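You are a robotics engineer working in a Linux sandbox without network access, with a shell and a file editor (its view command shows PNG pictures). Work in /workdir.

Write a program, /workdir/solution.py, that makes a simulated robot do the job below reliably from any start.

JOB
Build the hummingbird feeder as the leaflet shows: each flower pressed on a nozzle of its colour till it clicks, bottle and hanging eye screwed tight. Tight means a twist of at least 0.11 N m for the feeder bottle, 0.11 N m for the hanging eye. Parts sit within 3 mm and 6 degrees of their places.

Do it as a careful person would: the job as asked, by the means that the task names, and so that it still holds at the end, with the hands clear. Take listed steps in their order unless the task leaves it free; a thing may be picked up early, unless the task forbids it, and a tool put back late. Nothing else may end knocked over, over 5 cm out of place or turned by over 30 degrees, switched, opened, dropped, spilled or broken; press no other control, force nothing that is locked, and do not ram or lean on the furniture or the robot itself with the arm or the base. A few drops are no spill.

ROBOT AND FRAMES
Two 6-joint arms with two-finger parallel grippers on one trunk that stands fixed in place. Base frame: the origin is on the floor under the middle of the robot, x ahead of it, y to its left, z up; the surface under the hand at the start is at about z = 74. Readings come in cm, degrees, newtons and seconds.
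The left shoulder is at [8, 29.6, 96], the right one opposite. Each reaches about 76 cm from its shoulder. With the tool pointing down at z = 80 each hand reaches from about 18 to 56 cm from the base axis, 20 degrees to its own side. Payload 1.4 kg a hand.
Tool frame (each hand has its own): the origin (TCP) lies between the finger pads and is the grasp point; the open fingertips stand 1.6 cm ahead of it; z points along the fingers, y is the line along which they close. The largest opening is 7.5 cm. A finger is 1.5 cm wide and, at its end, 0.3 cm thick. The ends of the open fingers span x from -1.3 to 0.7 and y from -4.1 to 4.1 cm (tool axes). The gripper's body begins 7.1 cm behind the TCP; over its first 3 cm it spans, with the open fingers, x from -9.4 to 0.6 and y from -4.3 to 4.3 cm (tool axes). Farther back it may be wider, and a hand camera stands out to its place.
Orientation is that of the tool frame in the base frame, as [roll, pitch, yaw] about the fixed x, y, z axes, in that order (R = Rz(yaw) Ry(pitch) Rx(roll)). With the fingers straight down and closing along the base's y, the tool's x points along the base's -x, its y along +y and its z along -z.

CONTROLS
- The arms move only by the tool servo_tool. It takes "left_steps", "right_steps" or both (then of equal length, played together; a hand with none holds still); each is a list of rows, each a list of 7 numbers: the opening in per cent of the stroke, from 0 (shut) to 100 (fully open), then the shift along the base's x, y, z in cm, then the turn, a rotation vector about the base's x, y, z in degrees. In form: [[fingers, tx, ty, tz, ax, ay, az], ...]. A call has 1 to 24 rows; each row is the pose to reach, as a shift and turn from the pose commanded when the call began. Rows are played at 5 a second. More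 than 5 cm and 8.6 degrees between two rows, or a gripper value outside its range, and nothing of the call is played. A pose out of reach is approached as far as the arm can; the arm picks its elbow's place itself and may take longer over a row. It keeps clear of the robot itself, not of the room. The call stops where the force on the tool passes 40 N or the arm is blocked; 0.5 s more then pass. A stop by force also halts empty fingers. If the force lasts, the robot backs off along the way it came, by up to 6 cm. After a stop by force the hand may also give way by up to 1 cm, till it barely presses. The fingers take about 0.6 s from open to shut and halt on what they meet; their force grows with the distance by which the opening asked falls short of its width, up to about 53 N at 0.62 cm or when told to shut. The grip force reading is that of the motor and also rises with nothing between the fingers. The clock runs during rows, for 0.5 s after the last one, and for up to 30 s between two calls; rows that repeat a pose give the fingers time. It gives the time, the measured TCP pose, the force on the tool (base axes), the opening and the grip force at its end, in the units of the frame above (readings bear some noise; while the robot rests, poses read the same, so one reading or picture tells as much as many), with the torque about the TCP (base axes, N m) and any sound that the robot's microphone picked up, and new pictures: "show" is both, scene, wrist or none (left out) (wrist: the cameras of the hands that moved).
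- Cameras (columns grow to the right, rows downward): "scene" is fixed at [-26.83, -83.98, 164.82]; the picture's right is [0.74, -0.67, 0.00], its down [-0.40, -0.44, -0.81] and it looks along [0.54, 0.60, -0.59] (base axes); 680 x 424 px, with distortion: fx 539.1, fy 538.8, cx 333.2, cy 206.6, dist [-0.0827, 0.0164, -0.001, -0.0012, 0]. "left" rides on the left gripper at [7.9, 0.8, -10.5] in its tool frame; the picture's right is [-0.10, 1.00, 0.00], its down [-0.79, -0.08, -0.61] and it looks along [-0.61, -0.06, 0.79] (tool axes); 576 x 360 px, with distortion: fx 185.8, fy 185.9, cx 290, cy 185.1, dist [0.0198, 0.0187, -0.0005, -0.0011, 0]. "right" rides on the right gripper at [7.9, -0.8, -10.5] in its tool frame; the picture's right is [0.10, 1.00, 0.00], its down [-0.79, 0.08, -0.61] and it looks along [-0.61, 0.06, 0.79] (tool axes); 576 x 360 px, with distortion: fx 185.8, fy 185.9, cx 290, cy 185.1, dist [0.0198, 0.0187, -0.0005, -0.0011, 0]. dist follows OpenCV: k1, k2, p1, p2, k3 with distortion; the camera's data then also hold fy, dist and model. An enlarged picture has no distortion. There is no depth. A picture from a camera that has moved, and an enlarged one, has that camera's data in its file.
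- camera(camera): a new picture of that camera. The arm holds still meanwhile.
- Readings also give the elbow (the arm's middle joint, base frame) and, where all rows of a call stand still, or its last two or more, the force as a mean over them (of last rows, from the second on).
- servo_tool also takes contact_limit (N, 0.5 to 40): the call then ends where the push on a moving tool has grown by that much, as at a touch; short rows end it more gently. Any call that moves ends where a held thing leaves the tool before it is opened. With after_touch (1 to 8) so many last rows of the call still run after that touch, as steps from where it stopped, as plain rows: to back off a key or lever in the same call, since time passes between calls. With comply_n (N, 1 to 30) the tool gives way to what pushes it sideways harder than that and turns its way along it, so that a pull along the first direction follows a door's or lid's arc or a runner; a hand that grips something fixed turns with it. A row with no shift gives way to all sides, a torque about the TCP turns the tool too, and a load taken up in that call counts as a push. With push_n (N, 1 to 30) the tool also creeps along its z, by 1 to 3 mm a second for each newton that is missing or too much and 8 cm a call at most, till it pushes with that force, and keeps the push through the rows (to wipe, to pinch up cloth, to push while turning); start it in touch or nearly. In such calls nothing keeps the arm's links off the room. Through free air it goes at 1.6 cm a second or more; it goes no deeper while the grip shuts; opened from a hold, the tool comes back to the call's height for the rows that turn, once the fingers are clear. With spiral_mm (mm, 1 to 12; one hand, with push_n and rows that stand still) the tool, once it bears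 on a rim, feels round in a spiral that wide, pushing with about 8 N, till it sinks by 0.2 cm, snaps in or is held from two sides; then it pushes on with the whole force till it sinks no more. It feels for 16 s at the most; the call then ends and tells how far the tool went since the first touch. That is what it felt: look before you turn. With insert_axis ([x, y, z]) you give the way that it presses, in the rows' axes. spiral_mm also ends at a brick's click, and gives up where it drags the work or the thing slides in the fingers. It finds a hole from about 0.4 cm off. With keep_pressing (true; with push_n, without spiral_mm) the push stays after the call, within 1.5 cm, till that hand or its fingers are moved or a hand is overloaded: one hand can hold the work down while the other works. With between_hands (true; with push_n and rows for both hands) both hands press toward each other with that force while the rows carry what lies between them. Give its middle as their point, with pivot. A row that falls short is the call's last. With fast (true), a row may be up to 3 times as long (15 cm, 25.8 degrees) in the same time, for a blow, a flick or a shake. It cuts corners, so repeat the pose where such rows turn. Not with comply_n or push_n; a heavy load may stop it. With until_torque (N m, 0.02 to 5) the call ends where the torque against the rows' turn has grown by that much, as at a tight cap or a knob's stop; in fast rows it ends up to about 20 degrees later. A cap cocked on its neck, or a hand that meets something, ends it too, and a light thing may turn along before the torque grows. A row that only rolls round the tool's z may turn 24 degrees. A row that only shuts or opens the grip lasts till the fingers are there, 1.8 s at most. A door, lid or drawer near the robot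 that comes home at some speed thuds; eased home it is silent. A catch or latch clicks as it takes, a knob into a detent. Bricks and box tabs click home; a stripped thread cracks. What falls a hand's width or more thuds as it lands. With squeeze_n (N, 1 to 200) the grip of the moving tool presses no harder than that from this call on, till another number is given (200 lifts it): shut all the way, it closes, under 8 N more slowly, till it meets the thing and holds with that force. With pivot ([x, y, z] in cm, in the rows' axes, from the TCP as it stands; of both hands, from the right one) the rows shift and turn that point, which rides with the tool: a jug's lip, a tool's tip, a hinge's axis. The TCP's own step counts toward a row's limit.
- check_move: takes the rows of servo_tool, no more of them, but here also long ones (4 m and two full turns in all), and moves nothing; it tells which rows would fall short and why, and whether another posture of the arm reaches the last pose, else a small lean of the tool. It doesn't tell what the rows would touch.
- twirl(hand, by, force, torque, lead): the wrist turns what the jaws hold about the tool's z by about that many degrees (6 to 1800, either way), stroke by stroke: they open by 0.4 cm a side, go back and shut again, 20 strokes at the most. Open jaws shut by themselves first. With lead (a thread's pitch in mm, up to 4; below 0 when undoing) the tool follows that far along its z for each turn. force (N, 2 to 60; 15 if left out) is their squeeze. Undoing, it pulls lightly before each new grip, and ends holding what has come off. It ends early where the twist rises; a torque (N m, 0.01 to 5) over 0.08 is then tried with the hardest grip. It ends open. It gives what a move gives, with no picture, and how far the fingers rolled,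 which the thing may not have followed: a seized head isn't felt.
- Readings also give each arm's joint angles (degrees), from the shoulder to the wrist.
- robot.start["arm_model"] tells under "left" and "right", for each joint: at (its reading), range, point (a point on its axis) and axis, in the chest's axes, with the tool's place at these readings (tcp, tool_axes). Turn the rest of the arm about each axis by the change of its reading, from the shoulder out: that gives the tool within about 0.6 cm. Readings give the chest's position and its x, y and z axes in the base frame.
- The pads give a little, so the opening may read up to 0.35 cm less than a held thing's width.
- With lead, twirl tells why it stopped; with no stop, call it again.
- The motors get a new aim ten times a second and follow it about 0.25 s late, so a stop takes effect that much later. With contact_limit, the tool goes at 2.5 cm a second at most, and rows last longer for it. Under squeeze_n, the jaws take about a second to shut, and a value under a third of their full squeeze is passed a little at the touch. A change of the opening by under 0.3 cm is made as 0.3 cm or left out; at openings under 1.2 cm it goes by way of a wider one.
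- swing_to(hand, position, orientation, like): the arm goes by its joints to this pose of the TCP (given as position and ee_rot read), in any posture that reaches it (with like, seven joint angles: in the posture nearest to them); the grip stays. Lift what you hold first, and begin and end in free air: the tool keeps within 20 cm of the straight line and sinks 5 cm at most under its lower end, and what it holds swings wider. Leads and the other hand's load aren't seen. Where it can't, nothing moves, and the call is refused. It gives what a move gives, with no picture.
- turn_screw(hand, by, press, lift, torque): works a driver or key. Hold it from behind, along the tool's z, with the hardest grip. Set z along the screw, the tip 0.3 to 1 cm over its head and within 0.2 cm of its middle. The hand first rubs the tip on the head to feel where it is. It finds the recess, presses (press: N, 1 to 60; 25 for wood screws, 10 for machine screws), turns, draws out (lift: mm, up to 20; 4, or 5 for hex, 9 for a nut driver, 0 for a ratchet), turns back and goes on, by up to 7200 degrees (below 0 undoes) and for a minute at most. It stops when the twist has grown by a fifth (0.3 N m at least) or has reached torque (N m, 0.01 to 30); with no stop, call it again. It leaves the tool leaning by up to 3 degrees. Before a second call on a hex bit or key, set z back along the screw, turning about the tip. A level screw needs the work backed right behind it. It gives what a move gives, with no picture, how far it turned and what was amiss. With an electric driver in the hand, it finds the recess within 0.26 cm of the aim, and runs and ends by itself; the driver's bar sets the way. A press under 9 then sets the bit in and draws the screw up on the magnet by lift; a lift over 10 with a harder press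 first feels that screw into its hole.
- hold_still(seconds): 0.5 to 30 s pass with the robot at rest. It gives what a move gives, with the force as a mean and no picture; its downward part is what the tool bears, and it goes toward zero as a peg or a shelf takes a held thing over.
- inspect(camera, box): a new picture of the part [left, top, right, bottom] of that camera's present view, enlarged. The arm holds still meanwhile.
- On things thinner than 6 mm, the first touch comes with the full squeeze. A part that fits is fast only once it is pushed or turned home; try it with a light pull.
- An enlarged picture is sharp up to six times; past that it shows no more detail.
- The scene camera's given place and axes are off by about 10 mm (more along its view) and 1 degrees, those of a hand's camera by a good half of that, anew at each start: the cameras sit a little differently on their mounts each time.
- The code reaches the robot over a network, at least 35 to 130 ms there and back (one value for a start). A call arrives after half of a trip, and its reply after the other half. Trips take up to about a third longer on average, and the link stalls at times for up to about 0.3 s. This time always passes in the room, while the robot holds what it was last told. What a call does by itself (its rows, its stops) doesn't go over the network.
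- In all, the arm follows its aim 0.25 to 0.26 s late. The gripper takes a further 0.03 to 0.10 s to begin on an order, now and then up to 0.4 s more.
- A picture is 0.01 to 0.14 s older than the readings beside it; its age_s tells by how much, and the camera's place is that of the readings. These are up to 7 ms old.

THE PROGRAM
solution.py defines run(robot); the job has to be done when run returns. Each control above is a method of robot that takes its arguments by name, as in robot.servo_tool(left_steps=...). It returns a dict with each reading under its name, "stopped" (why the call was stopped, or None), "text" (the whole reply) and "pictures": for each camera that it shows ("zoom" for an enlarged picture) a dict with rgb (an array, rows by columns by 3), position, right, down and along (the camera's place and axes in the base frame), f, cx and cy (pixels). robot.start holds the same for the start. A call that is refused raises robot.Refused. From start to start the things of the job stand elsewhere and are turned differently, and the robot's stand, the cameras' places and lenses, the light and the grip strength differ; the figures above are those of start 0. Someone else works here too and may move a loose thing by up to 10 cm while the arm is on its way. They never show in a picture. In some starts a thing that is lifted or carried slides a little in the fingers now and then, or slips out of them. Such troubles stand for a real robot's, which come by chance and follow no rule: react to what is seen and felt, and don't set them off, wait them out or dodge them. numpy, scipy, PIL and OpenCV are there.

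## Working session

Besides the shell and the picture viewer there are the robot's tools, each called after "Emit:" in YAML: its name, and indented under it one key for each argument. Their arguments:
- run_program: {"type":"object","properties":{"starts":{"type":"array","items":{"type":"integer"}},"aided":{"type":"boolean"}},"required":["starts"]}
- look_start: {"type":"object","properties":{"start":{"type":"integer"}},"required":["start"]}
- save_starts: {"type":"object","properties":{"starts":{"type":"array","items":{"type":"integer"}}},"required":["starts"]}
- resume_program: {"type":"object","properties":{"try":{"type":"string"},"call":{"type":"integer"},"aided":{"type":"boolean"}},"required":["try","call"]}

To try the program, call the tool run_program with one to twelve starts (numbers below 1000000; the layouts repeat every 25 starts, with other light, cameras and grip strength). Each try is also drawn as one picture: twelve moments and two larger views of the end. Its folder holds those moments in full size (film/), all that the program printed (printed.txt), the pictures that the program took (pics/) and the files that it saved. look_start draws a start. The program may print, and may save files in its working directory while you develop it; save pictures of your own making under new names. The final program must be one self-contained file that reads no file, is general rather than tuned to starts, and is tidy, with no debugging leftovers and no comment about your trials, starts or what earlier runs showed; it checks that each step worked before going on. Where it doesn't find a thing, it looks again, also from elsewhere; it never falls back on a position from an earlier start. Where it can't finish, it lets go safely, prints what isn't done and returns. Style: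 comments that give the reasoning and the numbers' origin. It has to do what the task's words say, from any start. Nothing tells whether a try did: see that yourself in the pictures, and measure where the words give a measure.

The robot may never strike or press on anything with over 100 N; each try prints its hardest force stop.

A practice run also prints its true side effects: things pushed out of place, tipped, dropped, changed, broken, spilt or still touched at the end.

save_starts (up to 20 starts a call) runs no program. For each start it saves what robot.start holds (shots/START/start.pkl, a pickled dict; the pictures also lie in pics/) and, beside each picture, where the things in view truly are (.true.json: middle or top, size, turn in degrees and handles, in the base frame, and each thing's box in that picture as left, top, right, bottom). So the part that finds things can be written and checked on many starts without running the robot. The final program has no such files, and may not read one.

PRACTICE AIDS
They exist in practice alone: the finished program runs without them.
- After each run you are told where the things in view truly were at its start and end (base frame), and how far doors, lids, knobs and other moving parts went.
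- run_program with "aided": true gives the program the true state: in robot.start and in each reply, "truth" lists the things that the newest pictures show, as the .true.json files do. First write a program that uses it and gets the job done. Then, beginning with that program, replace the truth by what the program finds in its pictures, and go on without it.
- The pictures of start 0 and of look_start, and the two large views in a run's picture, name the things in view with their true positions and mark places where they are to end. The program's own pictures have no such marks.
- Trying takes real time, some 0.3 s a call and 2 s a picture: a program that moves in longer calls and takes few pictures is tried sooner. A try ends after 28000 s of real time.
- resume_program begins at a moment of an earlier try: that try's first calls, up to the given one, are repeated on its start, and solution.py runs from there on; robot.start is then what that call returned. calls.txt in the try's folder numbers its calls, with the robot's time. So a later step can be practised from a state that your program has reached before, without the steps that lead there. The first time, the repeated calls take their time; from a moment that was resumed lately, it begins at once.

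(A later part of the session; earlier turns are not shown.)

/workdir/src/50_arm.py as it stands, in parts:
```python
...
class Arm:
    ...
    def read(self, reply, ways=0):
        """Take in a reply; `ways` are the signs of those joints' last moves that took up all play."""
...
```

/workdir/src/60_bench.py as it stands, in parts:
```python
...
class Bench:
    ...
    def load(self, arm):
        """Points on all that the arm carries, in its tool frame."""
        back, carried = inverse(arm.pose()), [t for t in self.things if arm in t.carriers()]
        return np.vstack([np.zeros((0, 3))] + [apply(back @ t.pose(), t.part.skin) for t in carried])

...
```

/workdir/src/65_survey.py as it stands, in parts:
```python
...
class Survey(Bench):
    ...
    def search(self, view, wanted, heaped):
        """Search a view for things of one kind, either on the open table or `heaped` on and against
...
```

```bash
cd /workdir; cat dev/harness.py dev/f1.py dev/mk dev/final dev/off2.py dev/fm dev/tb; ls runs | tail -30
```

```text
# ================= development harness (never part of the final program) =================
import pickle, time, os, traceback, sys
np.set_printoptions(precision=2, suppress=True, linewidth=200)
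PARTS={'basin':BASIN,'cover':COVER,'hood':HOOD,'bottle':BOTTLE,'cup':CUP,'eye':EYE,'dish':DISH}
def true_part(t):
    n=t['name'].split()[-1]
    if n=='flower': return WHITE_FLOWER if 'white' in t['name'] else YELLOW_FLOWER
    return PARTS.get(n)
def true_pose(t):
    n=t['name'].split()[-1]
    R=rz(t['yaw']-(90 if n=='eye' else 18 if n=='flower' else 0))@ry(t['tilt'])
    return pose(np.array(t['centre'])-R@[0,0,t['size'][2]/2],R)
class Tap:
    def __init__(s,robot,n=0): s.r,s.start,s.n,s.truth,s.clock,s.last=robot,robot.start,n,robot.start.get('truth'),0,robot.start
    def __getattr__(s,name):
        if name.startswith('__') or name=='r': raise AttributeError(name)
        if name=='Refused': return s.r.Refused
        f=getattr(s.r,name)
        def call(**kw):
            t=time.time(); r=f(**kw); s.n+=1; assert s.n<1700,'too many calls'; STAT[name]=STAT.get(name,np.zeros(2))+[1,time.time()-t]
            if r.get('truth'): s.truth=r['truth']
            s.clock=r.get('clock',s.clock); s.last=r if 'left_force' in r or 'right_force' in r else s.last
            extra={k:v for k,v in r.items() if not k.startswith(('left_','right_','chest','clock','pictures','text','truth','stopped','taken')) and 'stops so far' not in k and 'stops so far' not in str(v) and 'times; it' not in k and 'joints allow' not in k}
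            if name in('twirl','hold_still'):
                h=kw.get('hand','right'); print(f'   [{s.n}]',{k:v for k,v in kw.items() if 'steps' not in k},'z',r[h+'_position'][2],'F',r[h+'_force'],'T',r[h+'_torque'],'gap',r[h+'_finger_gap'],r[h+'_finger_force'])
            if r.get('stopped') or extra: print(f'   [{s.n}] {name}',r.get('stopped'),extra)
            return r
        return call
    def __getstate__(s): return dict(n=s.n)
STAT={}; LAGS=[]; SHOTS=[]; VERBOSE=[True]; TRACE=[True]
def overlay(view,fits,label):
    k=2 if view.focal[0]<300 else 1
    im=cv2.resize(view.raw[...,::-1],None,fx=k,fy=k,interpolation=cv2.INTER_CUBIC)
    for U,ok in fits:
        for u,o in zip(U,ok): cv2.circle(im,(int(((u[0]+.5)*k-.5)*16),int(((u[1]+.5)*k-.5)*16)),14,(0,255,0) if o else (255,0,255),-1,cv2.LINE_AA,4)
    cv2.putText(im,label,(4,16),0,.55,(0,255,255),1); return im
def install(tap):
    os.makedirs('ov',exist_ok=True)
    v0=View.__init__; f0=Fit.__init__
    def vinit(s,picture,camera):
        v0(s,picture,camera); s.raw=picture['rgb']; s.picture=picture; s.n=tap.n; s.marks=[]
    def finit(s,view,solids,about,expected,doubt,others,seen=None):
        t=time.time(); f0(s,view,solids,about,expected,doubt,others,seen); STAT['fit']=STAT.get('fit',np.zeros(2))+[1,time.time()-t]
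        name=next((p.name for p in (*PARTS.values(),YELLOW_FLOWER,WHITE_FLOWER) if p.solids is solids),'fingers')
        if s.count and seen is None and view.camera.name and sys._getframe(1).f_code.co_name=='match': SHOTS.append(dict(n=view.n,cam=view.camera.name,C=view.T.copy(),name=name,expected=expected,doubt=doubt,T=s.T,quality=s.quality,count=s.count,about=about,others=[(next((p.name for p in (*PARTS.values(),YELLOW_FLOWER,WHITE_FLOWER) if p.solids is b),None) or [(type(k).__name__,k.colour,getattr(k,'corners',None),getattr(k,'profile',None),getattr(k,'T',None)) for k in b],T) for b,T in others]))
        quiet=sys._getframe(1).f_code.co_name=='fit_near'
        if s.count and not quiet:
            o=s.outline()
            if len(o):
                U=view.pixels(apply(s.T,o.local)); E,w=o.edges(U,2.); view.marks.append((U,(length(E-U)<s.tolerance*1.3)&(w>.3)))
                cv2.imwrite(f'ov/{view.n:04d}.jpg',overlay(view,view.marks,f'{view.n} {view.camera.name}'))
        if VERBOSE[0] and not quiet: print(f'      fit[{view.n}] {view.camera.name} {name} n{s.count} q{s.quality:.2f} s{s.surprise:.1f} d{s.change} sd{np.sqrt(np.diag(doubt))[:3]} -> {np.sqrt(np.diag(s.covariance))[:3] if s.count else 0}')
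    s0=Arm.send
    def send(s,poses,ways=0,**o):
        s0(s,poses,ways,**o); r=tap.last; LAGS.append((tap.n,s.side,s.q,s.command,s.aim,ways,s.slack.copy(),sys._getframe(1).f_locals.get('push','x'),sys._getframe(2).f_code.co_name))
        if TRACE[0]:
            h=s.side; d=change_between(poses[-1],forward(h,s.q))
            print(f'   [{tap.n}] {h[0]} n{len(poses)} at{s.place} off{d[:3]} F{r[h+"_force"]} T{r[h+"_torque"]} g{s.gap}',o or '',r.get('heard') or '')
    Arm.send=send
    r0=Bench.route
    def route(s,arm,T,w):
        t=time.time(); way=r0(s,arm,T,w); STAT['route']=STAT.get('route',np.zeros(2))+[1,time.time()-t]
        if way is None or len(way)>1: print('   route',w,round(time.time()-t,1),way and (len(way),[forward(arm.side,q)[:3,3].astype(int).tolist() for q in way[::5]]))
        return way
    Bench.route=route
    View.__init__=vinit; Fit.__init__=finit
def seed(job,tap,noise=.7):
    """start from the truth, blurred"""
    rng=np.random.default_rng(0); free=[t for t in job.things if not t.known]
    for t in tap.truth:
        part=true_part(t)
        if part is None:
            continue
        if any(k.part is part and k.known and length(k.middle-t['centre'])<3.5 for k in job.things): continue
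        th=next((k for k in free if k.part is part),None)
        if th: free.remove(th); th.put(None,shifted(true_pose(t),np.r_[rng.normal(size=2)*noise,0]),on_table(1.,6) if part is not EYE else [1,1,.05,2,2,6])
def compare(job,tap):
    for t in tap.truth:
        part=true_part(t); c=[k for k in job.things if k.part is part and k.known]
        if c:
            k=min(c,key=lambda k:length(k.middle-t['centre'])); print('   ',k.name,'true',t['centre'],t['yaw'],t['tilt'],'err',k.middle-apply(true_pose(t),k.about),'axis',round(angle_between(k.pose()[:3,2],true_pose(t)[:3,2]),1))
def show_truth(tap,*names):
    print('   truth:','; '.join(f"{t['name']} {t['centre']} y{t['yaw']} t{t['tilt']}" for t in tap.truth or [] if any(n in t['name'] for n in names)))
def snap(job,tap,label,camera=None,points=None):
    v=job.picture(camera or job.scene,points); cv2.imwrite(f'ov/{v.n:04d}.jpg',overlay(v,[],f'{v.n} {label}')); return v
def freeze(job):
    for v in job.lenses.values(): v.rgb=v.tints=v.raw=None
    for a in job.arms: a.reply={k:v for k,v in a.reply.items() if k!='pictures'}
def state_of(job):
    def ref(o): return None if o is None else ('arm',o.side) if isinstance(o,Arm) else ('thing',job.things.index(o))
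    def plain(o): return {k:v for k,v in vars(o).items() if k in('q','opening','slack','bias','way','command','aim','gap','T','own','rests')}
    return dict(x=job.beliefs.x,P=job.beliefs.P,scene=job.scene.T,extra={k:v for k,v in vars(job).items() if isinstance(v,(int,float,bool,str,np.ndarray))},
        arms=[(plain(a),a.camera.T,ref(a.held)) for a in job.arms],things=[(plain(t),ref(t.parent),{k:v for k,v in vars(t).items() if isinstance(v,(int,float,bool))}) for t in job.things])
def restore(job,S):
    def deref(r): return None if r is None else getattr(job,r[1]) if r[0]=='arm' else job.things[r[1]]
    job.beliefs.x,job.beliefs.P,job.scene.T=S['x'],S['P'],S['scene']
    if len(S['things'])==12: job.dish.own=job.beliefs.add(np.zeros(6))
    pass; vars(job).update(S['extra'])
    for a,(d,T,h) in zip(job.arms,S['arms']): vars(a).update(d); a.aim=d.get('aim',a.q); a.camera.T=T; a.held=deref(h)
    for t,(d,p,e) in zip(job.things,S['things']): vars(t).update(d); vars(t).update(e); t.parent=deref(p); t.T=np.eye(4) if t.T is None else t.T
def checkpoint(job,tap,name):
    S=state_of(job); S['n']=tap.n; S['pictures']=job.first_pictures
    pickle.dump(S,open(f'cp_{name}.pkl','wb')); print(f'CHECKPOINT {name} call {tap.n} clock {tap.clock}')
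def begin(robot,cls,resume=None):
    tap=Tap(robot); install(tap)
    if resume:
        S=pickle.load(open(resume,'rb')); tap.start=dict(robot.start); tap.start['pictures']=S['pictures']; tap.n=S['n']
        for side in SIDE:
            for k,v in (('_torque',[0,0,0]),('_ee_rot',[180,0,180]),('_position',[30,20*SIDE[side],96]),('_finger_gap',7.5)): tap.start.setdefault(side+k,v)
    job=cls(tap); job.first_pictures=tap.start['pictures']
    if resume: restore(job,S)
    return job,tap
def run(robot):
    import sys
    t=time.time(); out=sys.stdout; sys.stdout=open('log.txt','w',buffering=1); err=''
    try: experiment(robot)
    except Exception: err=traceback.format_exc()[-900:]; print(err)
    print('stat',{k:v.round().tolist() for k,v in STAT.items()},'real',round(time.time()-t))
    pickle.dump([k for k in SHOTS if k['count']],open('shots.pkl','wb'))
    pickle.dump(LAGS,open('lags.pkl','wb'))
    sys.stdout=out; print(err or ''.join(open('log.txt').readlines()[-2:]))
def experiment(robot): whole(robot)
#!/bin/bash
cd /workdir; cat src/*.py dev/harness.py dev/h2.py dev/$1 > solution.py; python3 -m pyflakes solution.py 2>/dev/null | grep -v "redefinition" ; python3 -c "import ast;ast.parse(open('solution.py').read())"
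#!/bin/bash
cd /workdir; cat src/*.py > solution.py; python3 -c "import ast;ast.parse(open('solution.py').read())"; wc -l solution.py
import json,glob,pickle
exec(open('/workdir/solution.py').read())
from PIL import Image
def pic(run,n):
    calls=[int(l.split()[0]) for l in open(f'/workdir/runs/{run}/calls.txt') if l.split()[-1] in('inspect','camera')]
    fs=[f for f in sorted(glob.glob(f'/workdir/runs/{run}/pics/*.png'),key=lambda f:int(f.split('/')[-1].split('_')[0])) if '/000_' not in f]
    f=fs[calls.index(n)-len(calls)]; d=json.load(open(f[:-4]+'.json')); d['rgb']=np.array(Image.open(f).convert('RGB')); return d
def state(run,cp,n):
    job,_=load_job(f'/workdir/runs/{run}/cp_{cp}.pkl',None)
    lags=pickle.load(open(f'/workdir/runs/{run}/lags.pkl','rb')); shots=pickle.load(open(f'/workdir/runs/{run}/shots.pkl','rb'))
    for a in job.arms:
        l=[k for k in lags if k[0]<=n and k[1]==a.side]
        if l: a.q=l[-1][2]
    return job,[s for s in shots if s['n']==n]
#!/usr/bin/env python3
# fm cols width run lo hi [every]  : montage of the raw pictures of a run between two calls
import sys,cv2,glob; sys.path.insert(0,'/workdir/dev')
from mont import mont
cols,w,run=int(sys.argv[1]),int(sys.argv[2]),sys.argv[3]
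L=[l.split() for l in open(f'/workdir/runs/{run}/calls.txt')]
calls=[(int(l[0]),l[1]) for l in L if l[-1] in('inspect','camera')]
fs=[f for f in sorted(glob.glob(f'/workdir/runs/{run}/pics/*.png'),key=lambda f:int(f.split('/')[-1].split('_')[0])) if '/000_' not in f]
fs=fs[-len(calls):]
if ',' in sys.argv[4]: want=[int(n) for n in sys.argv[4].split(',') if n]; sel=[(c,f) for c,f in zip(calls,fs) if c[0] in want]
else: sel=[(c,f) for c,f in zip(calls,fs) if int(sys.argv[4])<=c[0]<=int(sys.argv[5])][::int(sys.argv[6]) if len(sys.argv)>6 else 1]
ims=[]
for (n,t),f in sel:
    im=cv2.resize(cv2.imread(f),(w,int(w*.625)),interpolation=cv2.INTER_AREA); cv2.putText(im,f'{n} {t}s {f.split("_")[-1][:-4]}',(4,14),0,.45,(0,255,255),1); ims.append(im)
mont(ims,cols,sys.argv[-1] if sys.argv[-1].endswith('.png') else '/workdir/pics/a.png'); print(len(ims))
#!/bin/bash
# tb RUN: troubles, odd events and retries of all starts
for d in /workdir/runs/$1*; do echo "== $(basename $d)"; grep -v "None {.stops so far[^}]*}$\|^      fit\|^   \[[0-9]*\] [lr] n\|^   route\|^DONE\|^STEP\|^stat\|heard': 'snap\|true \[" $d/log.txt | grep "^[a-zA-Z]\|^   \[\|False\|draw\|cover turned\|tighten\|put_away" | cut -c1-${2:-150}; done
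047_start282
047_start283
047_start284
047_start285
047_start286
048_start275
049_start375
049_start376
049_start377
049_start378
049_start379
049_start380
049_start381
049_start382
049_start383
049_start384
049_start385
049_start386
050_start12
050_start13
050_start14
050_start15
050_start16
050_start17
050_start18
050_start19
050_start20
050_start21
050_start22
050_start23
```

```bash
cd /workdir; for s in 12 19 22; do echo == $s; cat runs/050_start$s/printed.txt | head -40; done; ls runs/050_start19
```

```text
== 12
basin: the basin is not where it was
white flower 2: the white flower is not where it was
white flower 2: the white flower is not where it was
The bottle is tight, at 0.19 N m.
hood: the right hand did not get where it should
hanging eye: the hanging eye is not where it was
hanging eye: the hanging eye is not where it was
hanging eye: the hanging eye is not where it was
hanging eye: the hanging eye is not where it was
hanging eye: the hanging eye is not where it was
hanging eye: the hanging eye is not where it was
hanging eye: the hanging eye is not where it was
hanging eye: the hanging eye is not where it was
hanging eye: the hanging eye is not where it was
hanging eye: the hanging eye is not where it was
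hanging eye: the hanging eye is not where it was
hanging eye: the hanging eye is not where it was
hanging eye: the hanging eye is not where it was
hanging eye: the hanging eye is not where it was
Not done: hanging eye
== 19
yellow flower 2: the feeder is not where it was
yellow flower 2: the nozzles' colours cannot be told
yellow flower 2: the nozzles' colours cannot be told
yellow flower 2: the nozzles' colours cannot be told
yellow flower 2: the nozzles' colours cannot be told
yellow flower 2: the nozzles' colours cannot be told
yellow flower 2: the nozzles' colours cannot be told
yellow flower 2: the nozzles' colours cannot be told
yellow flower 2: the nozzles' colours cannot be told
yellow flower 2: the nozzles' colours cannot be told
yellow flower 2: the nozzles' colours cannot be told
yellow flower 2: the nozzles' colours cannot be told
yellow flower 2: the nozzles' colours cannot be told
yellow flower 2: the nozzles' colours cannot be told
Not done: yellow flower 2, yellow flower 3, white flower 1, white flower 2, white flower 3, bottle, hood, ant cup, hanging eye
== 22
basin: the basin is not where it was
white flower 3: the white flower is not where it was
The bottle is tight, at 0.17 N m.
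hanging eye: the hanging eye is not where it was
hanging eye: the hanging eye is not where it was
hanging eye: the hanging eye is not where it was
hanging eye: the hanging eye is not where it was
hanging eye: the hanging eye is not where it was
hanging eye: the hanging eye is not where it was
hanging eye: the hanging eye is not where it was
hanging eye: the hanging eye is not where it was
hanging eye: the hanging eye is not where it was
hanging eye: the hanging eye is not where it was
hanging eye: the hanging eye is not where it was
hanging eye: the hanging eye is not where it was
hanging eye: the hanging eye is not where it was
hanging eye: the hanging eye is not where it was
Not done: hanging eye
calls.txt
film
film.png
pics
printed.txt
solution.py
```

```bash
cd /workdir; cat dev/h2.py; cat dev/off.py | head -30; dev/fm 4 400 050_start19 140 175 1 pics/a.png; sed -n 135,176p runs/050_start19/calls.txt | cut -c1-200
```

```text
# ---- whole-job harness
import io
class Pk(pickle.Pickler):
    def persistent_id(s,o):
        if isinstance(o,Tap): return ('tap',)
        if isinstance(o,Part): return ('g',next(k for k,v in globals().items() if v is o))
        if isinstance(o,type) and globals().get(o.__name__) is o and o.__name__!='Rotation': return ('g',o.__name__)
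        if isinstance(o,np.ndarray):
            if o is STANDING: return ('g','STANDING')
            if o.ndim==3 and o.size>10000: return ('none',)
class Un(pickle.Unpickler):
    def persistent_load(s,p): return s.tap if p[0]=='tap' else None if p[0]=='none' else globals()[p[1]]
def save_job(job,tap,name,left):
    with open(f'cp_{name.replace(" ","_")}.pkl','wb') as f: Pk(f).dump((job,tap.n,left))
def load_job(path,tap):
    u=Un(open(path,'rb')); u.tap=tap; job,n,left=u.load()
    if tap is not None: tap.n=n
    return job,left
def truth_of(tap,thing):
    c=[t for t in tap.truth or [] if true_part(t) is thing.part]
    return min(c,key=lambda t:length(thing.middle-t['centre'])) if c else None
def rel_err(tap,a,b):
    ta,tb=truth_of(tap,a),truth_of(tap,b)
    if not(ta and tb): return ''
    A,B=true_pose(ta),true_pose(tb)
    return f'err{(a.place-b.place)-(A[:3,3]-B[:3,3])} tilt{ta["tilt"]}'
def trace(cls,name,after=None):
    f=getattr(cls,name)
    def g(s,*a,**k):
        tap=s.robot; desc=' '.join(getattr(x,'name',None) or getattr(x,'side',None) or (f'{x.thing.name} slant{x.slant:.0f} tilt{angle_between(x.T[:3,2],-UP):.0f} at{x.T[:3,3].round().astype(int)}' if isinstance(x,Grasp) else '') for x in a)
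        if after is None: print(f'  [{tap.n}] {name} {desc}')
        r=f(s,*a,**k)
        if after: print(f'  [{tap.n}] {name} {desc}',after(s,tap,r,*a))
        return r
    setattr(cls,name,g)
def instrument():
    for n in('pick','fetch','draw','pinch','recover','put_away','regrip'): trace(Assembly,n)
    trace(Assembly,'close_on',lambda s,tap,r,arm,g:f'gap {arm.gap}')
    trace(Assembly,'carry',lambda s,tap,r,arm,g:f'q{arm.q.round().astype(int)} tilt{angle_between(arm.pose()[:3,2],-UP):.0f} slid{s.beliefs.x[arm.held.own]}')
    trace(Assembly,'align',lambda s,tap,r,arm,goal,seat,*a:f'off{s.offset(arm,goal,seat)} '+rel_err(tap,arm.held,goal.host))
    for n in('slip_on','press_on','touch_on'): trace(Assembly,n,lambda s,tap,r,arm,goal,seat,aim:f'{r} off{s.offset(arm,goal,seat)} F{tap.last[arm.side+"_force"]} '+(rel_err(tap,arm.held,goal.host) if arm.held.part in THREADS else ''))
    trace(Assembly,'tighten',lambda s,tap,r,*a:f'twist {r:.3f}')
    f0=Bench.turn_cover
    def tc(s,v):
        r=f0(s,v)
        if r: print('  cover turned',v.n)
        return r
    Bench.turn_cover=tc
    trace(Assembly,'height_of',lambda s,tap,r,arm,t:f'{r:.2f} '+rel_err(tap,t,t.parent))
    trace(Assembly,'shove',lambda s,tap,r,*a:f'{r} way{s.way_to_site()}')
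    trace(Assembly,'tell_nozzles',lambda s,tap,r,*a:'')
    trace(Assembly,'set_down',lambda s,tap,r,*a:'')
    trace(Assembly,'stroke',lambda s,tap,r,arm,thing,host,push:f'push{push} {r} z{arm.place[2]:.2f} {s.turned[BOTTLE]}/{s.turned[EYE]}')
def whole(robot,resume=None,stop=None,hook=None):
    tap=Tap(robot); install(tap); instrument()
    if resume: job,left=load_job(resume,tap)
    else: job=Assembly(tap); left=len(job.steps())
    if resume and not hasattr(job,'strip'): job.strip=(-35,40); job.nozzles_told=True
    if hook: hook(job,tap)
    steps=job.steps()[-left:]
    while steps:
        name=steps[0][0]; print('STEP',name,'call',tap.n,'clock',tap.clock)
        if not job.attempt(*steps[0]): break
        steps.pop(0); save_job(job,tap,name,len(steps)); print('DONE',name,'call',tap.n)
        if name.startswith('find') and tap.truth: compare(job,tap)
        if name==stop: break
    if not steps or name!=stop: job.clear_hands()
    job.picture(job.scene,apply(job.basin.pose(),grid([-9,9],[-9,9],[0,25])))
    print('END left:',[s[0] for s in steps],'calls',tap.n,'clock',tap.clock)
from core import *
exec(open('/workdir/dev/harness.py').read()); exec(open('/workdir/dev/h2.py').read())
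def offline(cp,cls):
    S=pickle.load(open(cp,'rb')); st=dict(pictures=S['pictures'])
    for side in SIDE: st.update({side+'_torque':[0,0,0],side+'_ee_rot':[180,0,180],side+'_position':[30,20*SIDE[side],96],side+'_finger_gap':7.5})
    job=cls(type('R',(),dict(start=st))); restore(job,S); return job
17
135 235.0 s servo_tool
136 235.1 s inspect
137 237.6 s servo_tool
138 239.8 s servo_tool
139 242.0 s servo_tool
140 243.8 s servo_tool
141 243.9 s inspect
142 248.2 s servo_tool
143 248.3 s inspect
144 248.6 s camera
145 248.7 s inspect
146 251.2 s servo_tool
147 253.9 s servo_tool
148 256.1 s servo_tool
149 258.4 s servo_tool
150 258.5 s inspect
151 258.7 s camera
152 258.8 s inspect
153 261.5 s servo_tool
154 261.7 s inspect
155 261.9 s camera
156 262.0 s inspect
157 265.8 s servo_tool
158 268.0 s servo_tool
159 270.1 s servo_tool
160 272.1 s servo_tool
161 274.2 s servo_tool
162 278.6 s servo_tool
163 278.7 s inspect
164 279.0 s inspect
165 279.2 s camera
166 279.4 s inspect
167 281.7 s servo_tool
168 282.7 s servo_tool
169 283.7 s servo_tool
170 283.9 s camera
171 290.1 s servo_tool
172 290.2 s inspect
173 290.4 s camera
174 292.8 s servo_tool
175 294.8 s servo_tool
176 295.9 s servo_tool
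```

View /workdir/pics/a.png

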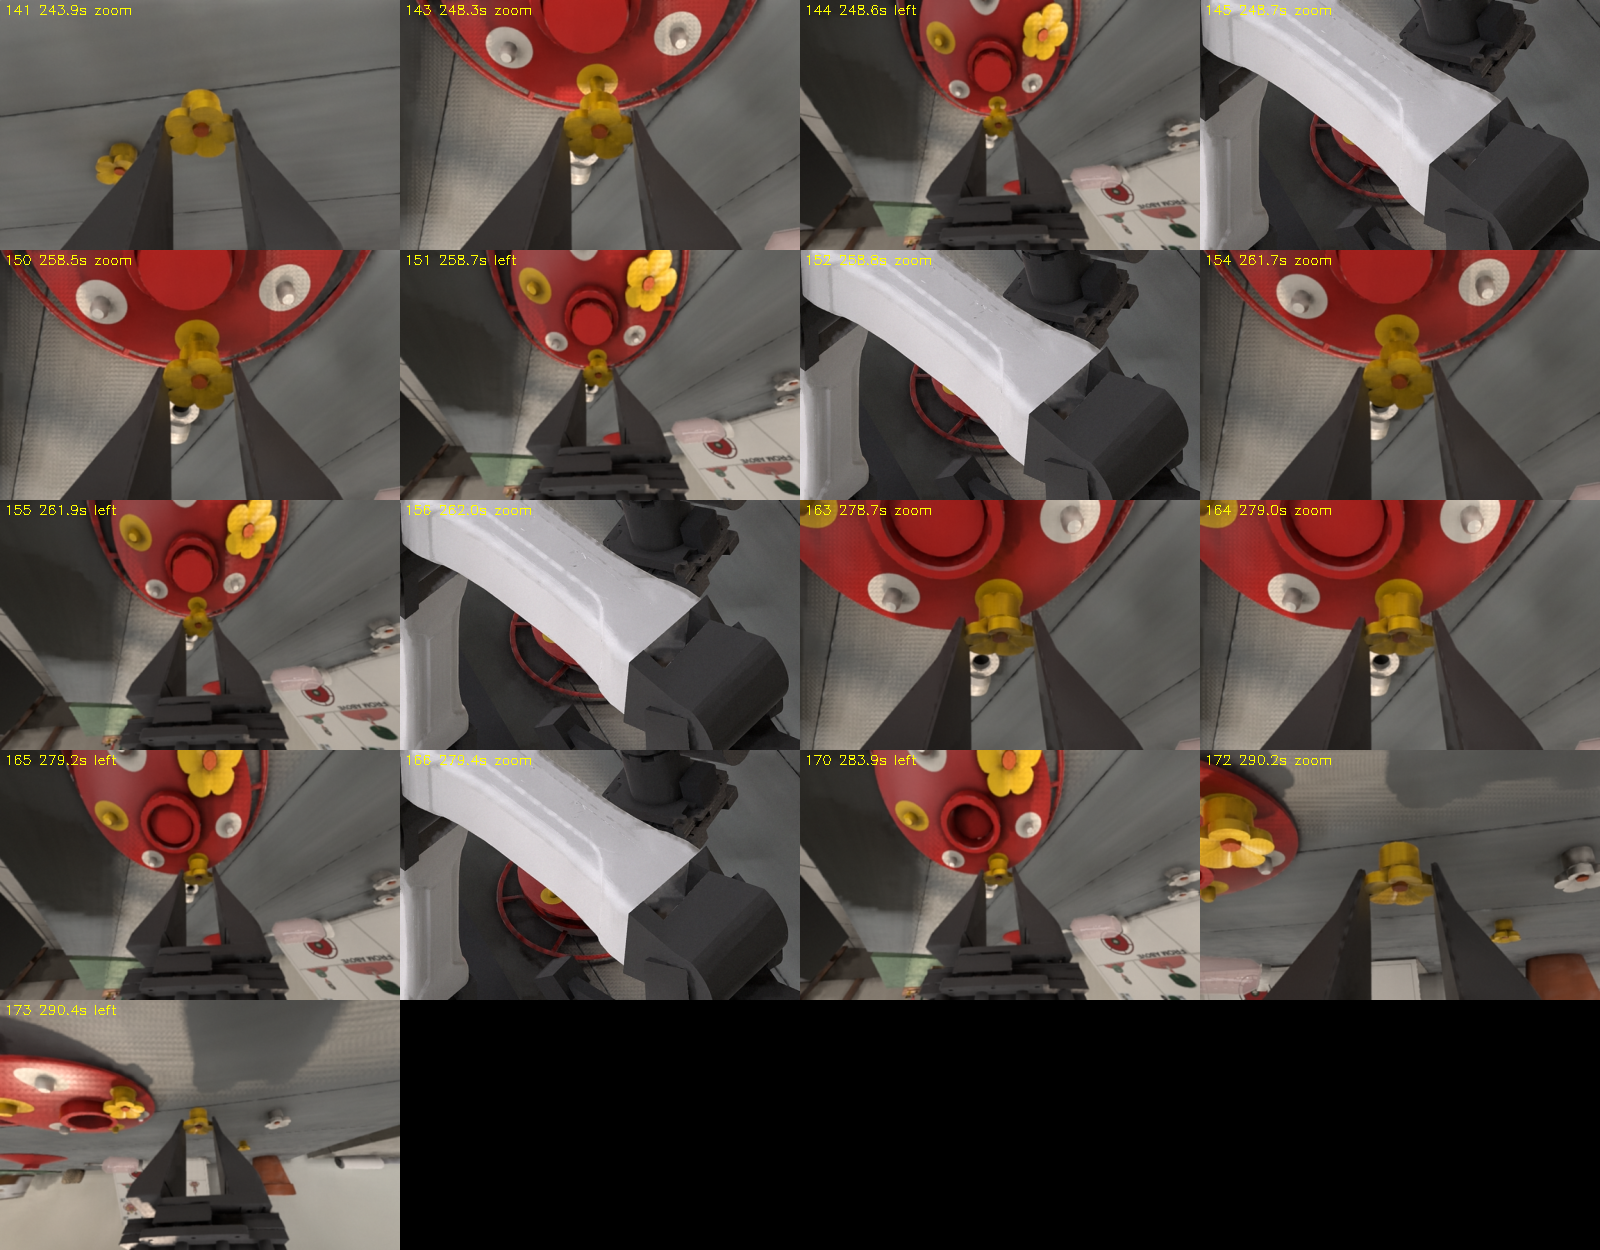

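```bash
cd /workdir; dev/fm 4 400 050_start22 660 720 1 pics/a.png; ls shots/22 2>/dev/null; grep -h "press_on.*False" runs/04[5-9]*/log.txt | head -30
```

```text
36
  [127] press_on left    False off[-0.17  0.22  0.7 ] F[0.4, 0.6, 8.8] 
  [288] press_on left    False off[-0.17  0.23  0.71] F[3.5, -1.0, 10.0] 
  [240] press_on left    False off[-0.22  0.06  0.75] F[-1.0, 1.1, 9.0] 
  [249] press_on left    False off[-0.26  0.27  0.75] F[-0.5, -0.1, 9.0] 
  [258] press_on left    False off[-0.14  0.14  0.74] F[-0.2, 1.6, 9.3] 
  [118] press_on left    False off[-0.23  0.05  0.78] F[2.1, -1.1, 9.5] 
```

View /workdir/pics/a.png

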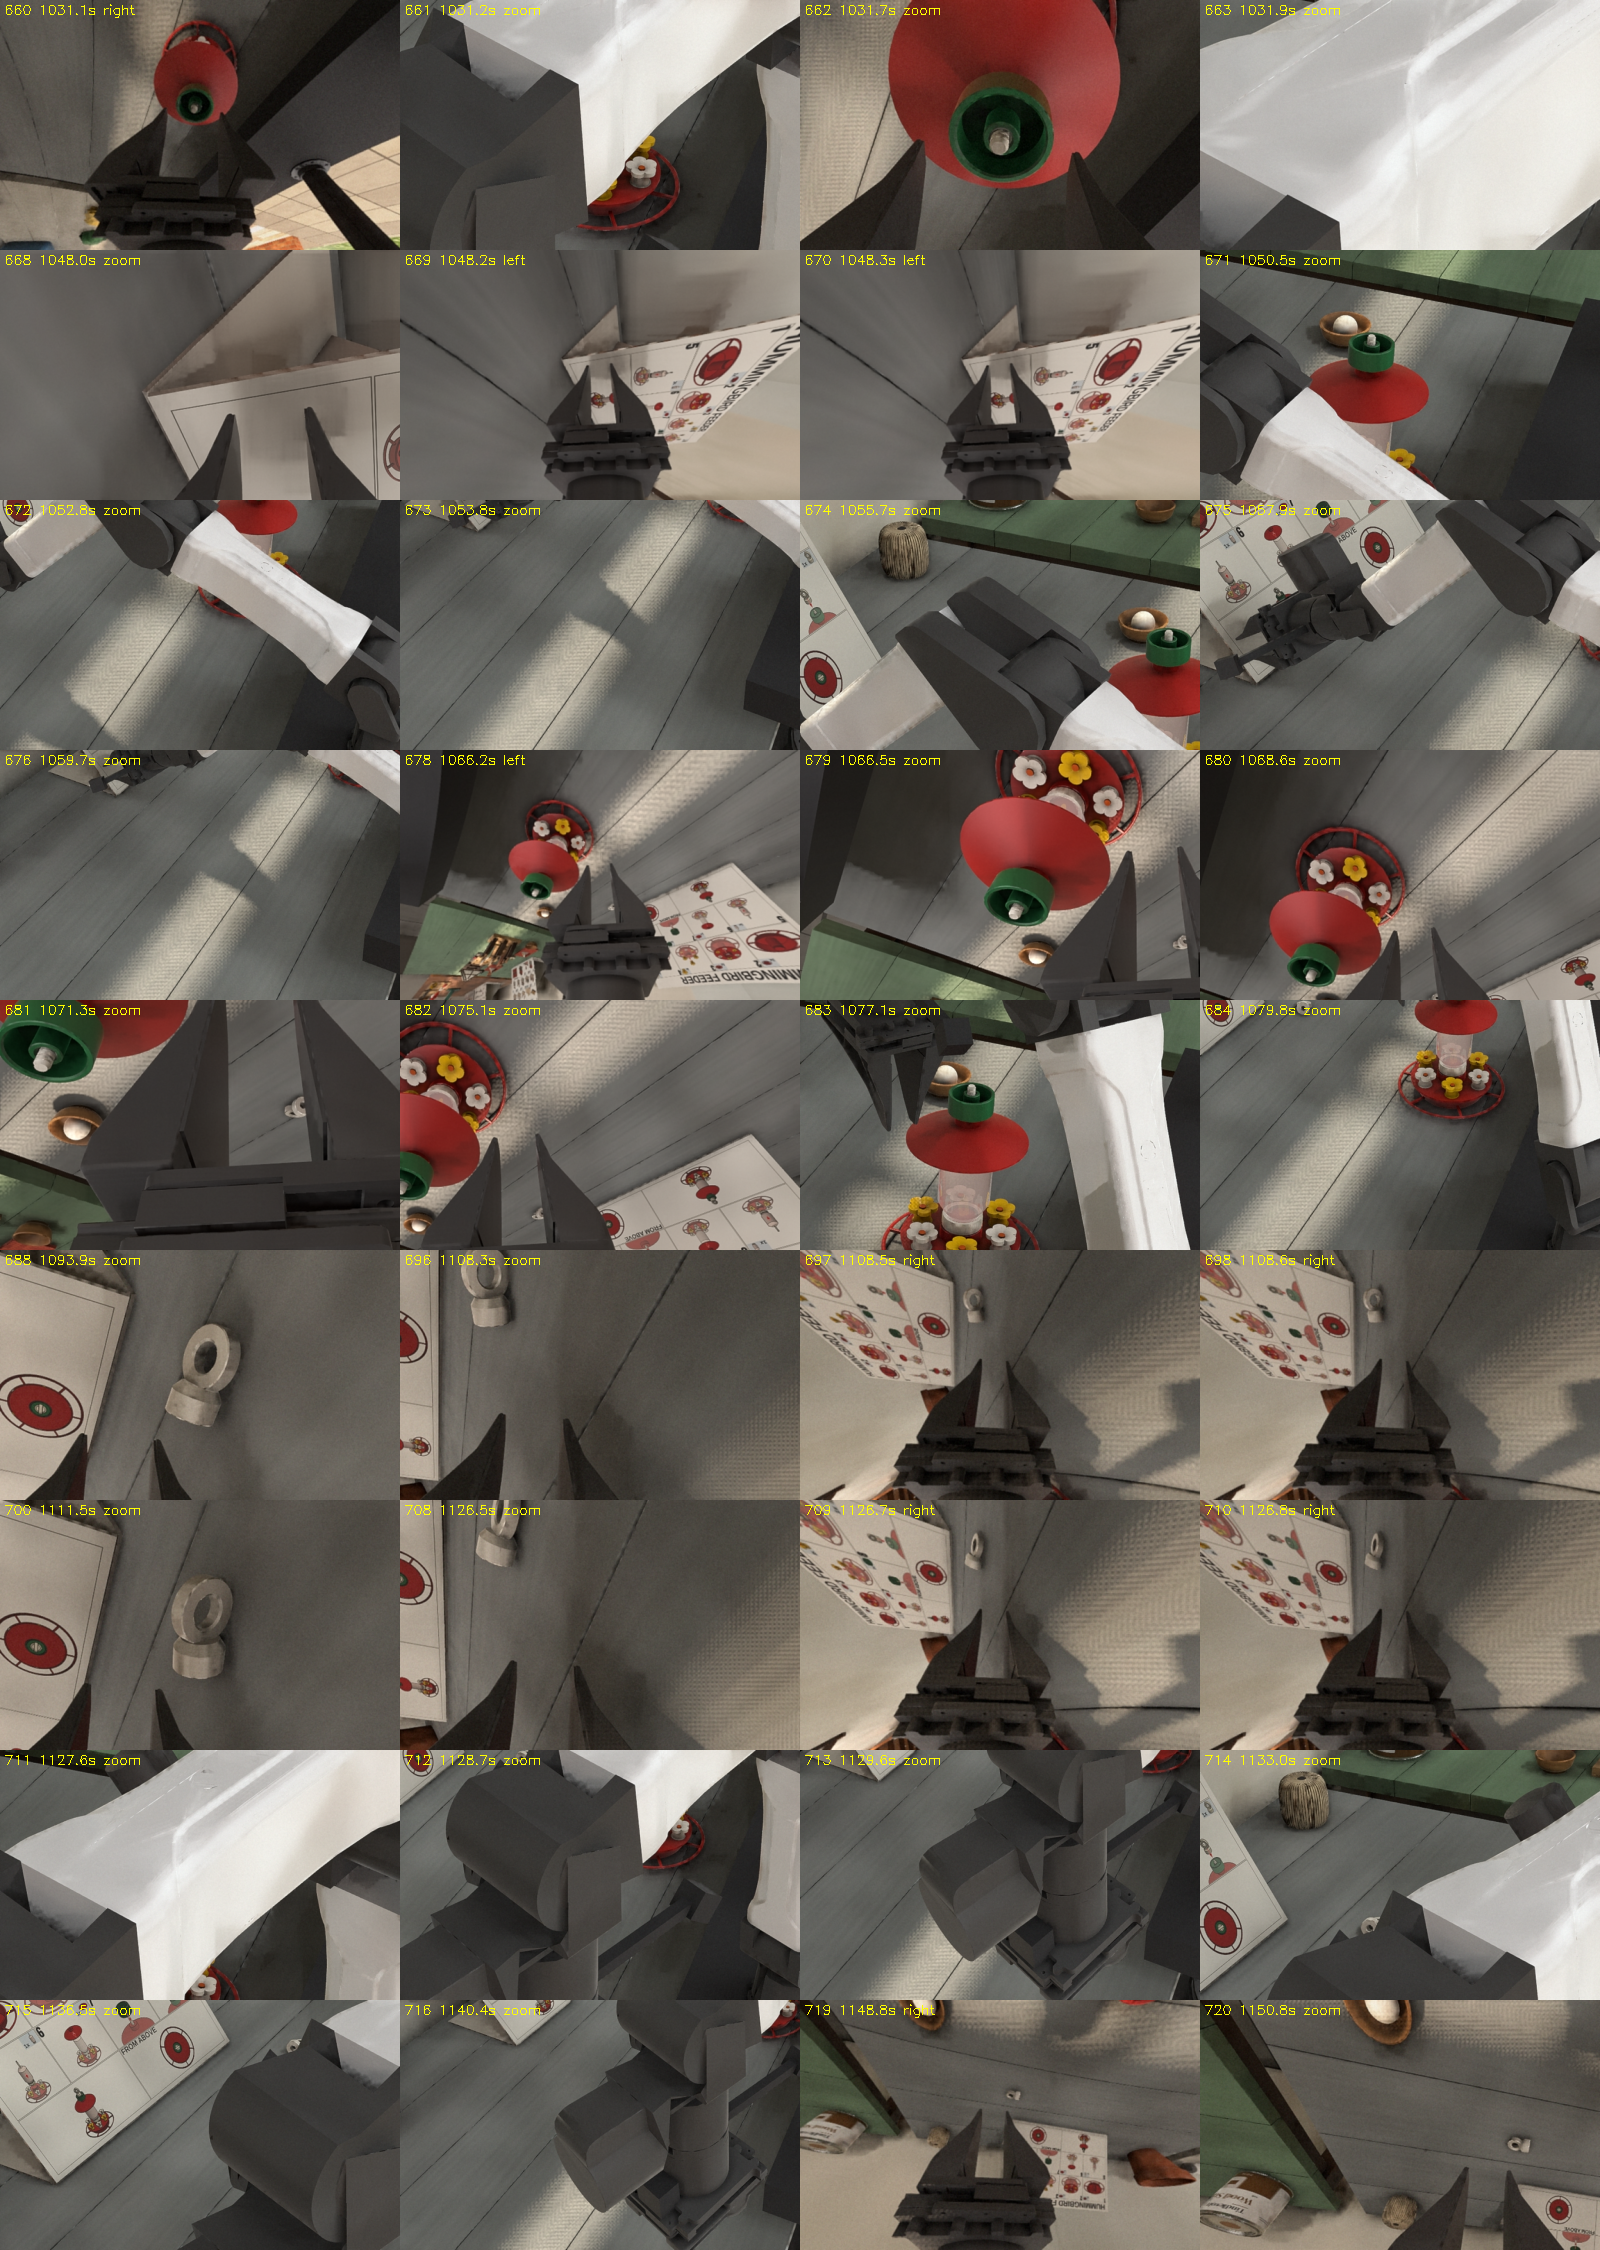

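Emit:
look_start:
  start: 22

```text
clock: 0.0
left_position: [32.01, 23.91, 102.63]
left_ee_rot: [179.9, 1.6, 180.0]
left_force: [0.0, 0.4, 0.1]
left_torque: [-0.01, -0.04, -0.01]
left_finger_gap: 7.5
left_finger_force: 0.0
left_joint angles: [11.5, 7.8, 0.0, 85.5, 85.2, 90.4, 11.5]
left_elbow: [11.41, 28.9, 122.2]
right_position: [26.51, -6.67, 96.81]
right_ee_rot: [-179.9, 0.4, -179.6]
right_force: [-0.1, 0.2, -0.8]
right_torque: [-0.01, 0.01, -0.02]
right_finger_gap: 7.5
right_finger_force: 0.1
right_joint angles: [43.3, 15.0, 0.0, 90.2, 74.6, 90.4, 43.0]
right_elbow: [12.42, -23.89, 121.49]
chest position: [0.0, 0.0, 96.0]
chest axes: [[1.0, 0.0, 0.0], [0.0, 1.0, 0.0], [0.0, 0.0, 1.0]]
pictures: runs/051_start22/pics/000_scene.png, runs/051_start22/pics/000_right.png, runs/051_start22/pics/000_left.png
```

```bash
cd /workdir; ls shots | tr '\n' ' '; python3 - <<'E'
import json,glob
for d in sorted(glob.glob('shots/*'),key=lambda s:int(s.split('/')[-1])):
    n=int(d.split('/')[-1])
    if n>24: continue
    T={}
    for f in glob.glob(d+'/pics/*.true.json'):
        j=json.load(open(f)); j=j if isinstance(j,list) else j.get('things',j)
        for t in j: T[t['name']]=t
    far=sorted([(round(t['centre'][0],1),round(t['centre'][1],1),k[-13:]) for k,t in T.items() if 'centre' in t and t['centre'][0]>62 and t['centre'][2]<100])
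    print(n,far)
L=[l.split() for l in open('runs/050_start22/calls.txt')]
calls=[int(l[0]) for l in L if l[-1] in('inspect','camera')]
fs=[f for f in sorted(glob.glob('runs/050_start22/pics/*.png'),key=lambda f:int(f.split('/')[-1].split('_')[0])) if '/000_' not in f][-len(calls):]
for n in (668,688,700): print(json.load(open(fs[calls.index(n)][:-4]+'.json')))
E
```

```text
0 1 10 11 2 3 4 5 6 7 8 9 0 [(63.2, 15.6, 'feeder cover'), (64.3, -22.4, 'feeder bottle'), (76.9, 33.6, 'feeder flower')]
1 [(62.2, -7.7, 'feeder basin'), (62.5, 35.7, 'feeder flower'), (63.9, 15.2, 'feeder cover')]
2 [(74.2, -31.1, 'rain hood'), (75.5, 4.5, 'feeder flower')]
3 [(62.1, 24.2, 'feeder flower'), (63.5, 31.5, 'feeder flower')]
4 [(62.2, 13.0, 'feeder flower')]
5 [(64.2, 17.9, 'feeder flower')]
6 []
7 [(65.6, -20.0, 'hanging eye'), (68.1, -31.3, 'rain hood'), (71.7, 1.5, 'feeder flower')]
8 []
9 [(64.2, -6.6, 'feeder flower')]
10 [(63.2, -15.2, 'rain hood'), (63.6, 5.3, 'feeder cover'), (67.6, 35.3, 'feeder flower')]
11 [(69.1, -41.7, 'rain hood')]
{'position': [67.62, 33.82, 89.15], 'right': [0.3603, -0.2208, 0.9063], 'down': [-0.7659, -0.6247, 0.1523], 'along': [0.5325, -0.749, -0.3942], 'f': 615.0, 'cx': 397.8, 'cy': 299.0, 'age_s': 0.026}
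{'position': [58.14, -28.54, 86.67], 'right': [-0.4339, -0.2372, -0.8692], 'down': [-0.8025, 0.5402, 0.2532], 'along': [0.4095, 0.8075, -0.4247], 'f': 515.2, 'cx': 202.5, 'cy': 341.8, 'age_s': 0.039}
{'position': [56.62, -29.08, 86.54], 'right': [-0.4402, -0.2349, -0.8666], 'down': [-0.7992, 0.5423, 0.2589], 'along': [0.4093, 0.8066, -0.4264], 'f': 504.0, 'cx': 205.7, 'cy': 339.6, 'age_s': 0.032}
```

```bash
cd /workdir; python3 - <<'E'
import glob,re,collections
for d in sorted(glob.glob('runs/04[79]*/log.txt')):
    L=open(d).read().split('\n'); out=[]
    for i,l in enumerate(L):
        if 'press_on' in l and 'True' in l:
            k=0; j=i-1; F=[]
            while j>0 and 'align' not in L[j]:
                m=re.search(r'\] [lr] n\d+ .*F\[([^\]]*)\]',L[j])
                if m: F.append(float(m.group(1).split(',')[2]))
                j-=1
            out.append(f'{len(F)-1}:{F[0]:.0f}')
    print(d.split('/')[1],' '.join(out))
E
grep -n -B12 -A3 "press_on.*True" runs/049_start379/log.txt | grep -v "fit\[" | head -60 | cut -c1-170
```

```text
047_start275 1:11 1:14 1:10 1:9 1:12 1:12
047_start276 1:13 1:12 0:6 1:11 1:12 1:11
047_start277 1:12 1:10 0:7 1:10 1:11 2:17
047_start278 1:13 1:12 1:11 1:12 0:6 0:8
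047_start279 1:12 1:13 1:10 1:12 0:6 1:12
047_start280 1:13 2:16 0:5 1:14 0:7 1:13
047_start281 1:13 1:11 1:12 0:6 1:12 1:14
047_start282 1:12 1:12 1:12 1:12 1:9 1:11
047_start283 1:11 0:6 1:10 1:12 1:12 0:6
047_start284 
047_start285 1:12 0:6 1:12 2:18 0:5 1:13
047_start286 1:11 0:5 0:6 1:12 1:11 1:11
049_start375 1:12 0:6 1:10 1:13 1:12 1:13
049_start376 1:12 0:5 1:12 1:10 0:6 0:6
049_start377 1:11 2:16 1:11 1:10 2:18 1:12
049_start378 1:9 0:6 0:7 2:15 1:11 0:6
049_start379 1:13 1:12 1:11 1:13 1:11 1:10
049_start380 1:11 1:11 1:14 1:14 0:8 1:11
049_start381 0:7 1:11 1:10 0:7 0:6 1:12
049_start382 1:13 0:5 0:5 0:5 0:6 1:11
049_start383 1:13 1:12 1:12 1:12 0:6 2:16
049_start384 1:13 1:14 1:11 0:5 1:12 1:11
049_start385 1:11 0:6 0:7 1:12 1:10 1:12
049_start386 2:14 1:13 1:12 1:11 0:6 0:5
288-   [123] l n9 at[30.15 -3.06 80.9 ] off[0.54 0.01 0.75] F[0.8, 0.2, 1.4] T[0.06, -0.01, -0.06] g2.94  
296-  [126] align left    off[0.02 0.07 1.5 ] err[ 0.   -0.12  0.05] tilt1
297-   [127] l n10 at[30.08 -3.07 79.48] off[ 0.62 -0.23  1.95] F[0.3, 1.8, 5.9] T[0.01, 0.01, -0.06] g2.94  
298-   [128] servo_tool None {'heard': 'snap'}
299-   [128] l n5 at[30.05 -3.06 79.31] off[ 0.85 -0.58  3.42] F[3.2, -1.0, 12.8] T[-0.07, -0.1, 0.01] g2.94  snap
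300:  [128] press_on left    True off[-0.11  0.06 -0.09] F[3.2, -1.0, 12.8] 
301-   [129] l n2 at[30.03 -2.99 79.36] off[ 0.36 -0.1   0.82] F[-3.8, 6.2, 1.5] T[-0.1, -0.07, -0.02] g2.94  
302-   [130] l n3 at[30.05 -3.02 79.35] off[ 0.39 -0.14  0.81] F[-1.4, 2.2, 2.6] T[0.05, 0.01, -0.01] g4.14  
303-   [131] l n6 at[30.05 -3.12 82.61] off[-0.    0.3  -0.66] F[3.7, -3.5, -2.4] T[-0.05, 0.05, -0.06] g4.14  
--
364-  [162] align left    off[ 0.08 -0.02  1.53] err[0.15 0.15 0.07] tilt0
365-   [163] l n11 at[ 26.05 -10.65  79.65] off[ 0.7  -0.32  2.22] F[-0.3, 2.4, 6.4] T[-0.02, 0.02, -0.02] g2.94  
366-   [164] servo_tool None {'heard': 'snap'}
367-   [164] l n6 at[ 25.96 -10.64  79.46] off[ 1.36 -1.17  3.92] F[1.8, -3.7, 12.4] T[-0.13, -0.03, -0.01] g2.94  snap
368:  [164] press_on left    True off[-0.34  0.19 -0.09] F[1.8, -3.7, 12.4] 
369-   [165] l n2 at[ 26.02 -10.65  79.59] off[ 0.58 -0.11  0.89] F[-1.4, 6.7, 0.9] T[-0.09, -0.04, 0.01] g2.94  
370-   [166] l n3 at[ 26.   -10.72  79.5 ] off[ 0.57 -0.18  0.8 ] F[-0.5, 2.4, 1.5] T[0.05, -0.04, -0.04] g4.14  
371-   [167] l n6 at[ 25.84 -10.72  82.51] off[ 0.19  0.32 -0.9 ] F[0.2, 2.1, -2.3] T[-0.04, -0.01, -0.04] g4.14  
--
469-  [215] align left    off[0.02 0.05 1.49] err[-0.11  0.02  0.03] tilt0
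470-   [216] l n12 at[ 33.95 -10.24  79.51] off[ 0.79 -0.64  2.38] F[-1.0, 1.3, 5.9] T[0.02, 0.02, -0.03] g2.94  
471-   [217] servo_tool None {'heard': 'snap'}
472-   [217] l n7 at[ 33.86 -10.21  79.26] off[ 1.62 -1.96  4.31] F[-0.8, 1.7, 10.9] T[-0.27, 0.09, -0.01] g2.94  snap
473:  [217] press_on left    True off[-0.25  0.3  -0.26] F[-0.8, 1.7, 10.9] 
474-   [218] l n3 at[ 33.93 -10.28  79.38] off[ 0.48 -0.16  0.94] F[-0.6, 3.3, 1.6] T[-0.17, 0.08, -0.01] g2.94  
475-   [219] l n3 at[ 33.74 -10.2   79.13] off[ 0.28 -0.08  0.69] F[0.7, -1.9, 1.6] T[-0.01, 0.07, -0.02] g4.14  
476-   [220] l n6 at[ 33.6  -10.1   82.26] off[-0.04  0.28 -1.01] F[2.8, -3.4, -1.9] T[-0.06, 0.05, 0.0] g4.14  
--
552-  [250] align left    off[ 0.01 -0.    1.5 ] err[ 0.05  0.2  -0.06] tilt0
553-   [251] l n12 at[ 29.69 -12.59  79.52] off[ 0.75 -0.87  2.52] F[2.3, -4.0, 7.6] T[0.06, 0.02, 0.0] g2.94  
554-   [252] servo_tool None {'heard': 'snap'}
555-   [252] l n7 at[ 29.61 -12.54  79.35] off[ 1.52 -2.39  4.48] F[1.4, -2.5, 13.0] T[-0.06, -0.01, 0.0] g2.94  snap
556:  [252] press_on left    True off[-0.25  0.29 -0.17] F[1.4, -2.5, 13.0] 
557-   [253] l n3 at[ 29.65 -12.61  79.39] off[ 0.47 -0.23  0.99] F[-2.0, 4.0, 2.7] T[-0.13, -0.01, -0.02] g2.94  
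558-   [254] l n3 at[ 29.65 -12.61  79.39] off[ 0.47 -0.23  0.99] F[-1.7, 3.9, 0.7] T[0.01, 0.02, -0.03] g4.14  
559-   [255] l n6 at[ 29.44 -12.34  82.52] off[ 0.13  0.37 -0.96] F[1.1, 0.0, -2.0] T[-0.07, 0.0, -0.06] g4.14  
--
669-  [300] align left    off[ 0.02 -0.09  1.55] err[-0.04 -0.04  0.1 ] tilt0
670-   [301] l n10 at[25.74 -5.28 79.7 ] off[ 0.57 -0.39  2.02] F[1.5, -1.3, 7.5] T[0.02, 0.02, 0.01] g2.94  
671-   [302] servo_tool None {'heard': 'snap'}
672-   [302] l n5 at[25.69 -5.27 79.53] off[ 0.96 -0.99  3.3 ] F[0.1, -0.6, 11.4] T[-0.11, -0.04, 0.01] g2.94  snap
673:  [302] press_on left    True off[-0.23  0.07  0.  ] F[0.1, -0.6, 11.4] 
674-   [303] l n2 at[25.7  -5.22 79.57] off[ 0.57 -0.11  0.81] F[-0.2, 0.9, 2.1] T[-0.04, -0.02, 0.0] g2.94  
675-   [304] l n3 at[25.66 -5.22 79.57] off[ 0.55 -0.12  0.82] F[-1.3, 2.1, 1.2] T[-0.01, -0.04, 0.0] g4.14  
676-   [305] l n6 at[25.57 -5.36 82.7 ] off[ 0.1   0.4  -0.81] F[-0.2, 1.4, -2.7] T[0.0, -0.09, -0.06] g4.14  
--
776-  [348] align left    off[0.04 0.04 1.51] err[-0.01 -0.01  0.07] tilt1
777-   [349] l n11 at[33.68 -5.7  79.56] off[ 0.53 -0.51  2.16] F[-0.4, 0.2, 6.2] T[0.11, -0.05, 0.0] g2.94  
778-   [350] servo_tool None {'heard': 'snap'}
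779-   [350] l n5 at[33.73 -5.68 79.4 ] off[ 0.46 -1.17  3.68] F[-4.7, 5.1, 10.4] T[-0.22, -0.18, 0.01] g2.94  snap
780:  [350] press_on left    True off[-0.06  0.15 -0.17] F[-4.7, 5.1, 10.4] 
781-   [351] l n2 at[33.8  -5.74 79.65] off[ 0.26 -0.02  0.7 ] F[-6.5, 8.0, 0.4] T[-0.04, 0.03, -0.06] g2.94  
782-   [352] l n3 at[33.9  -5.85 79.53] off[ 0.35 -0.13  0.58] F[-3.8, 5.9, 1.5] T[-0.05, 0.0, -0.02] g4.14  
783-   [353] l n5 at[33.84 -5.87 82.47] off[ 0.01  0.15 -0.96] F[-0.1, 0.8, -2.2] T[0.0, -0.04, -0.04] g4.14  
```

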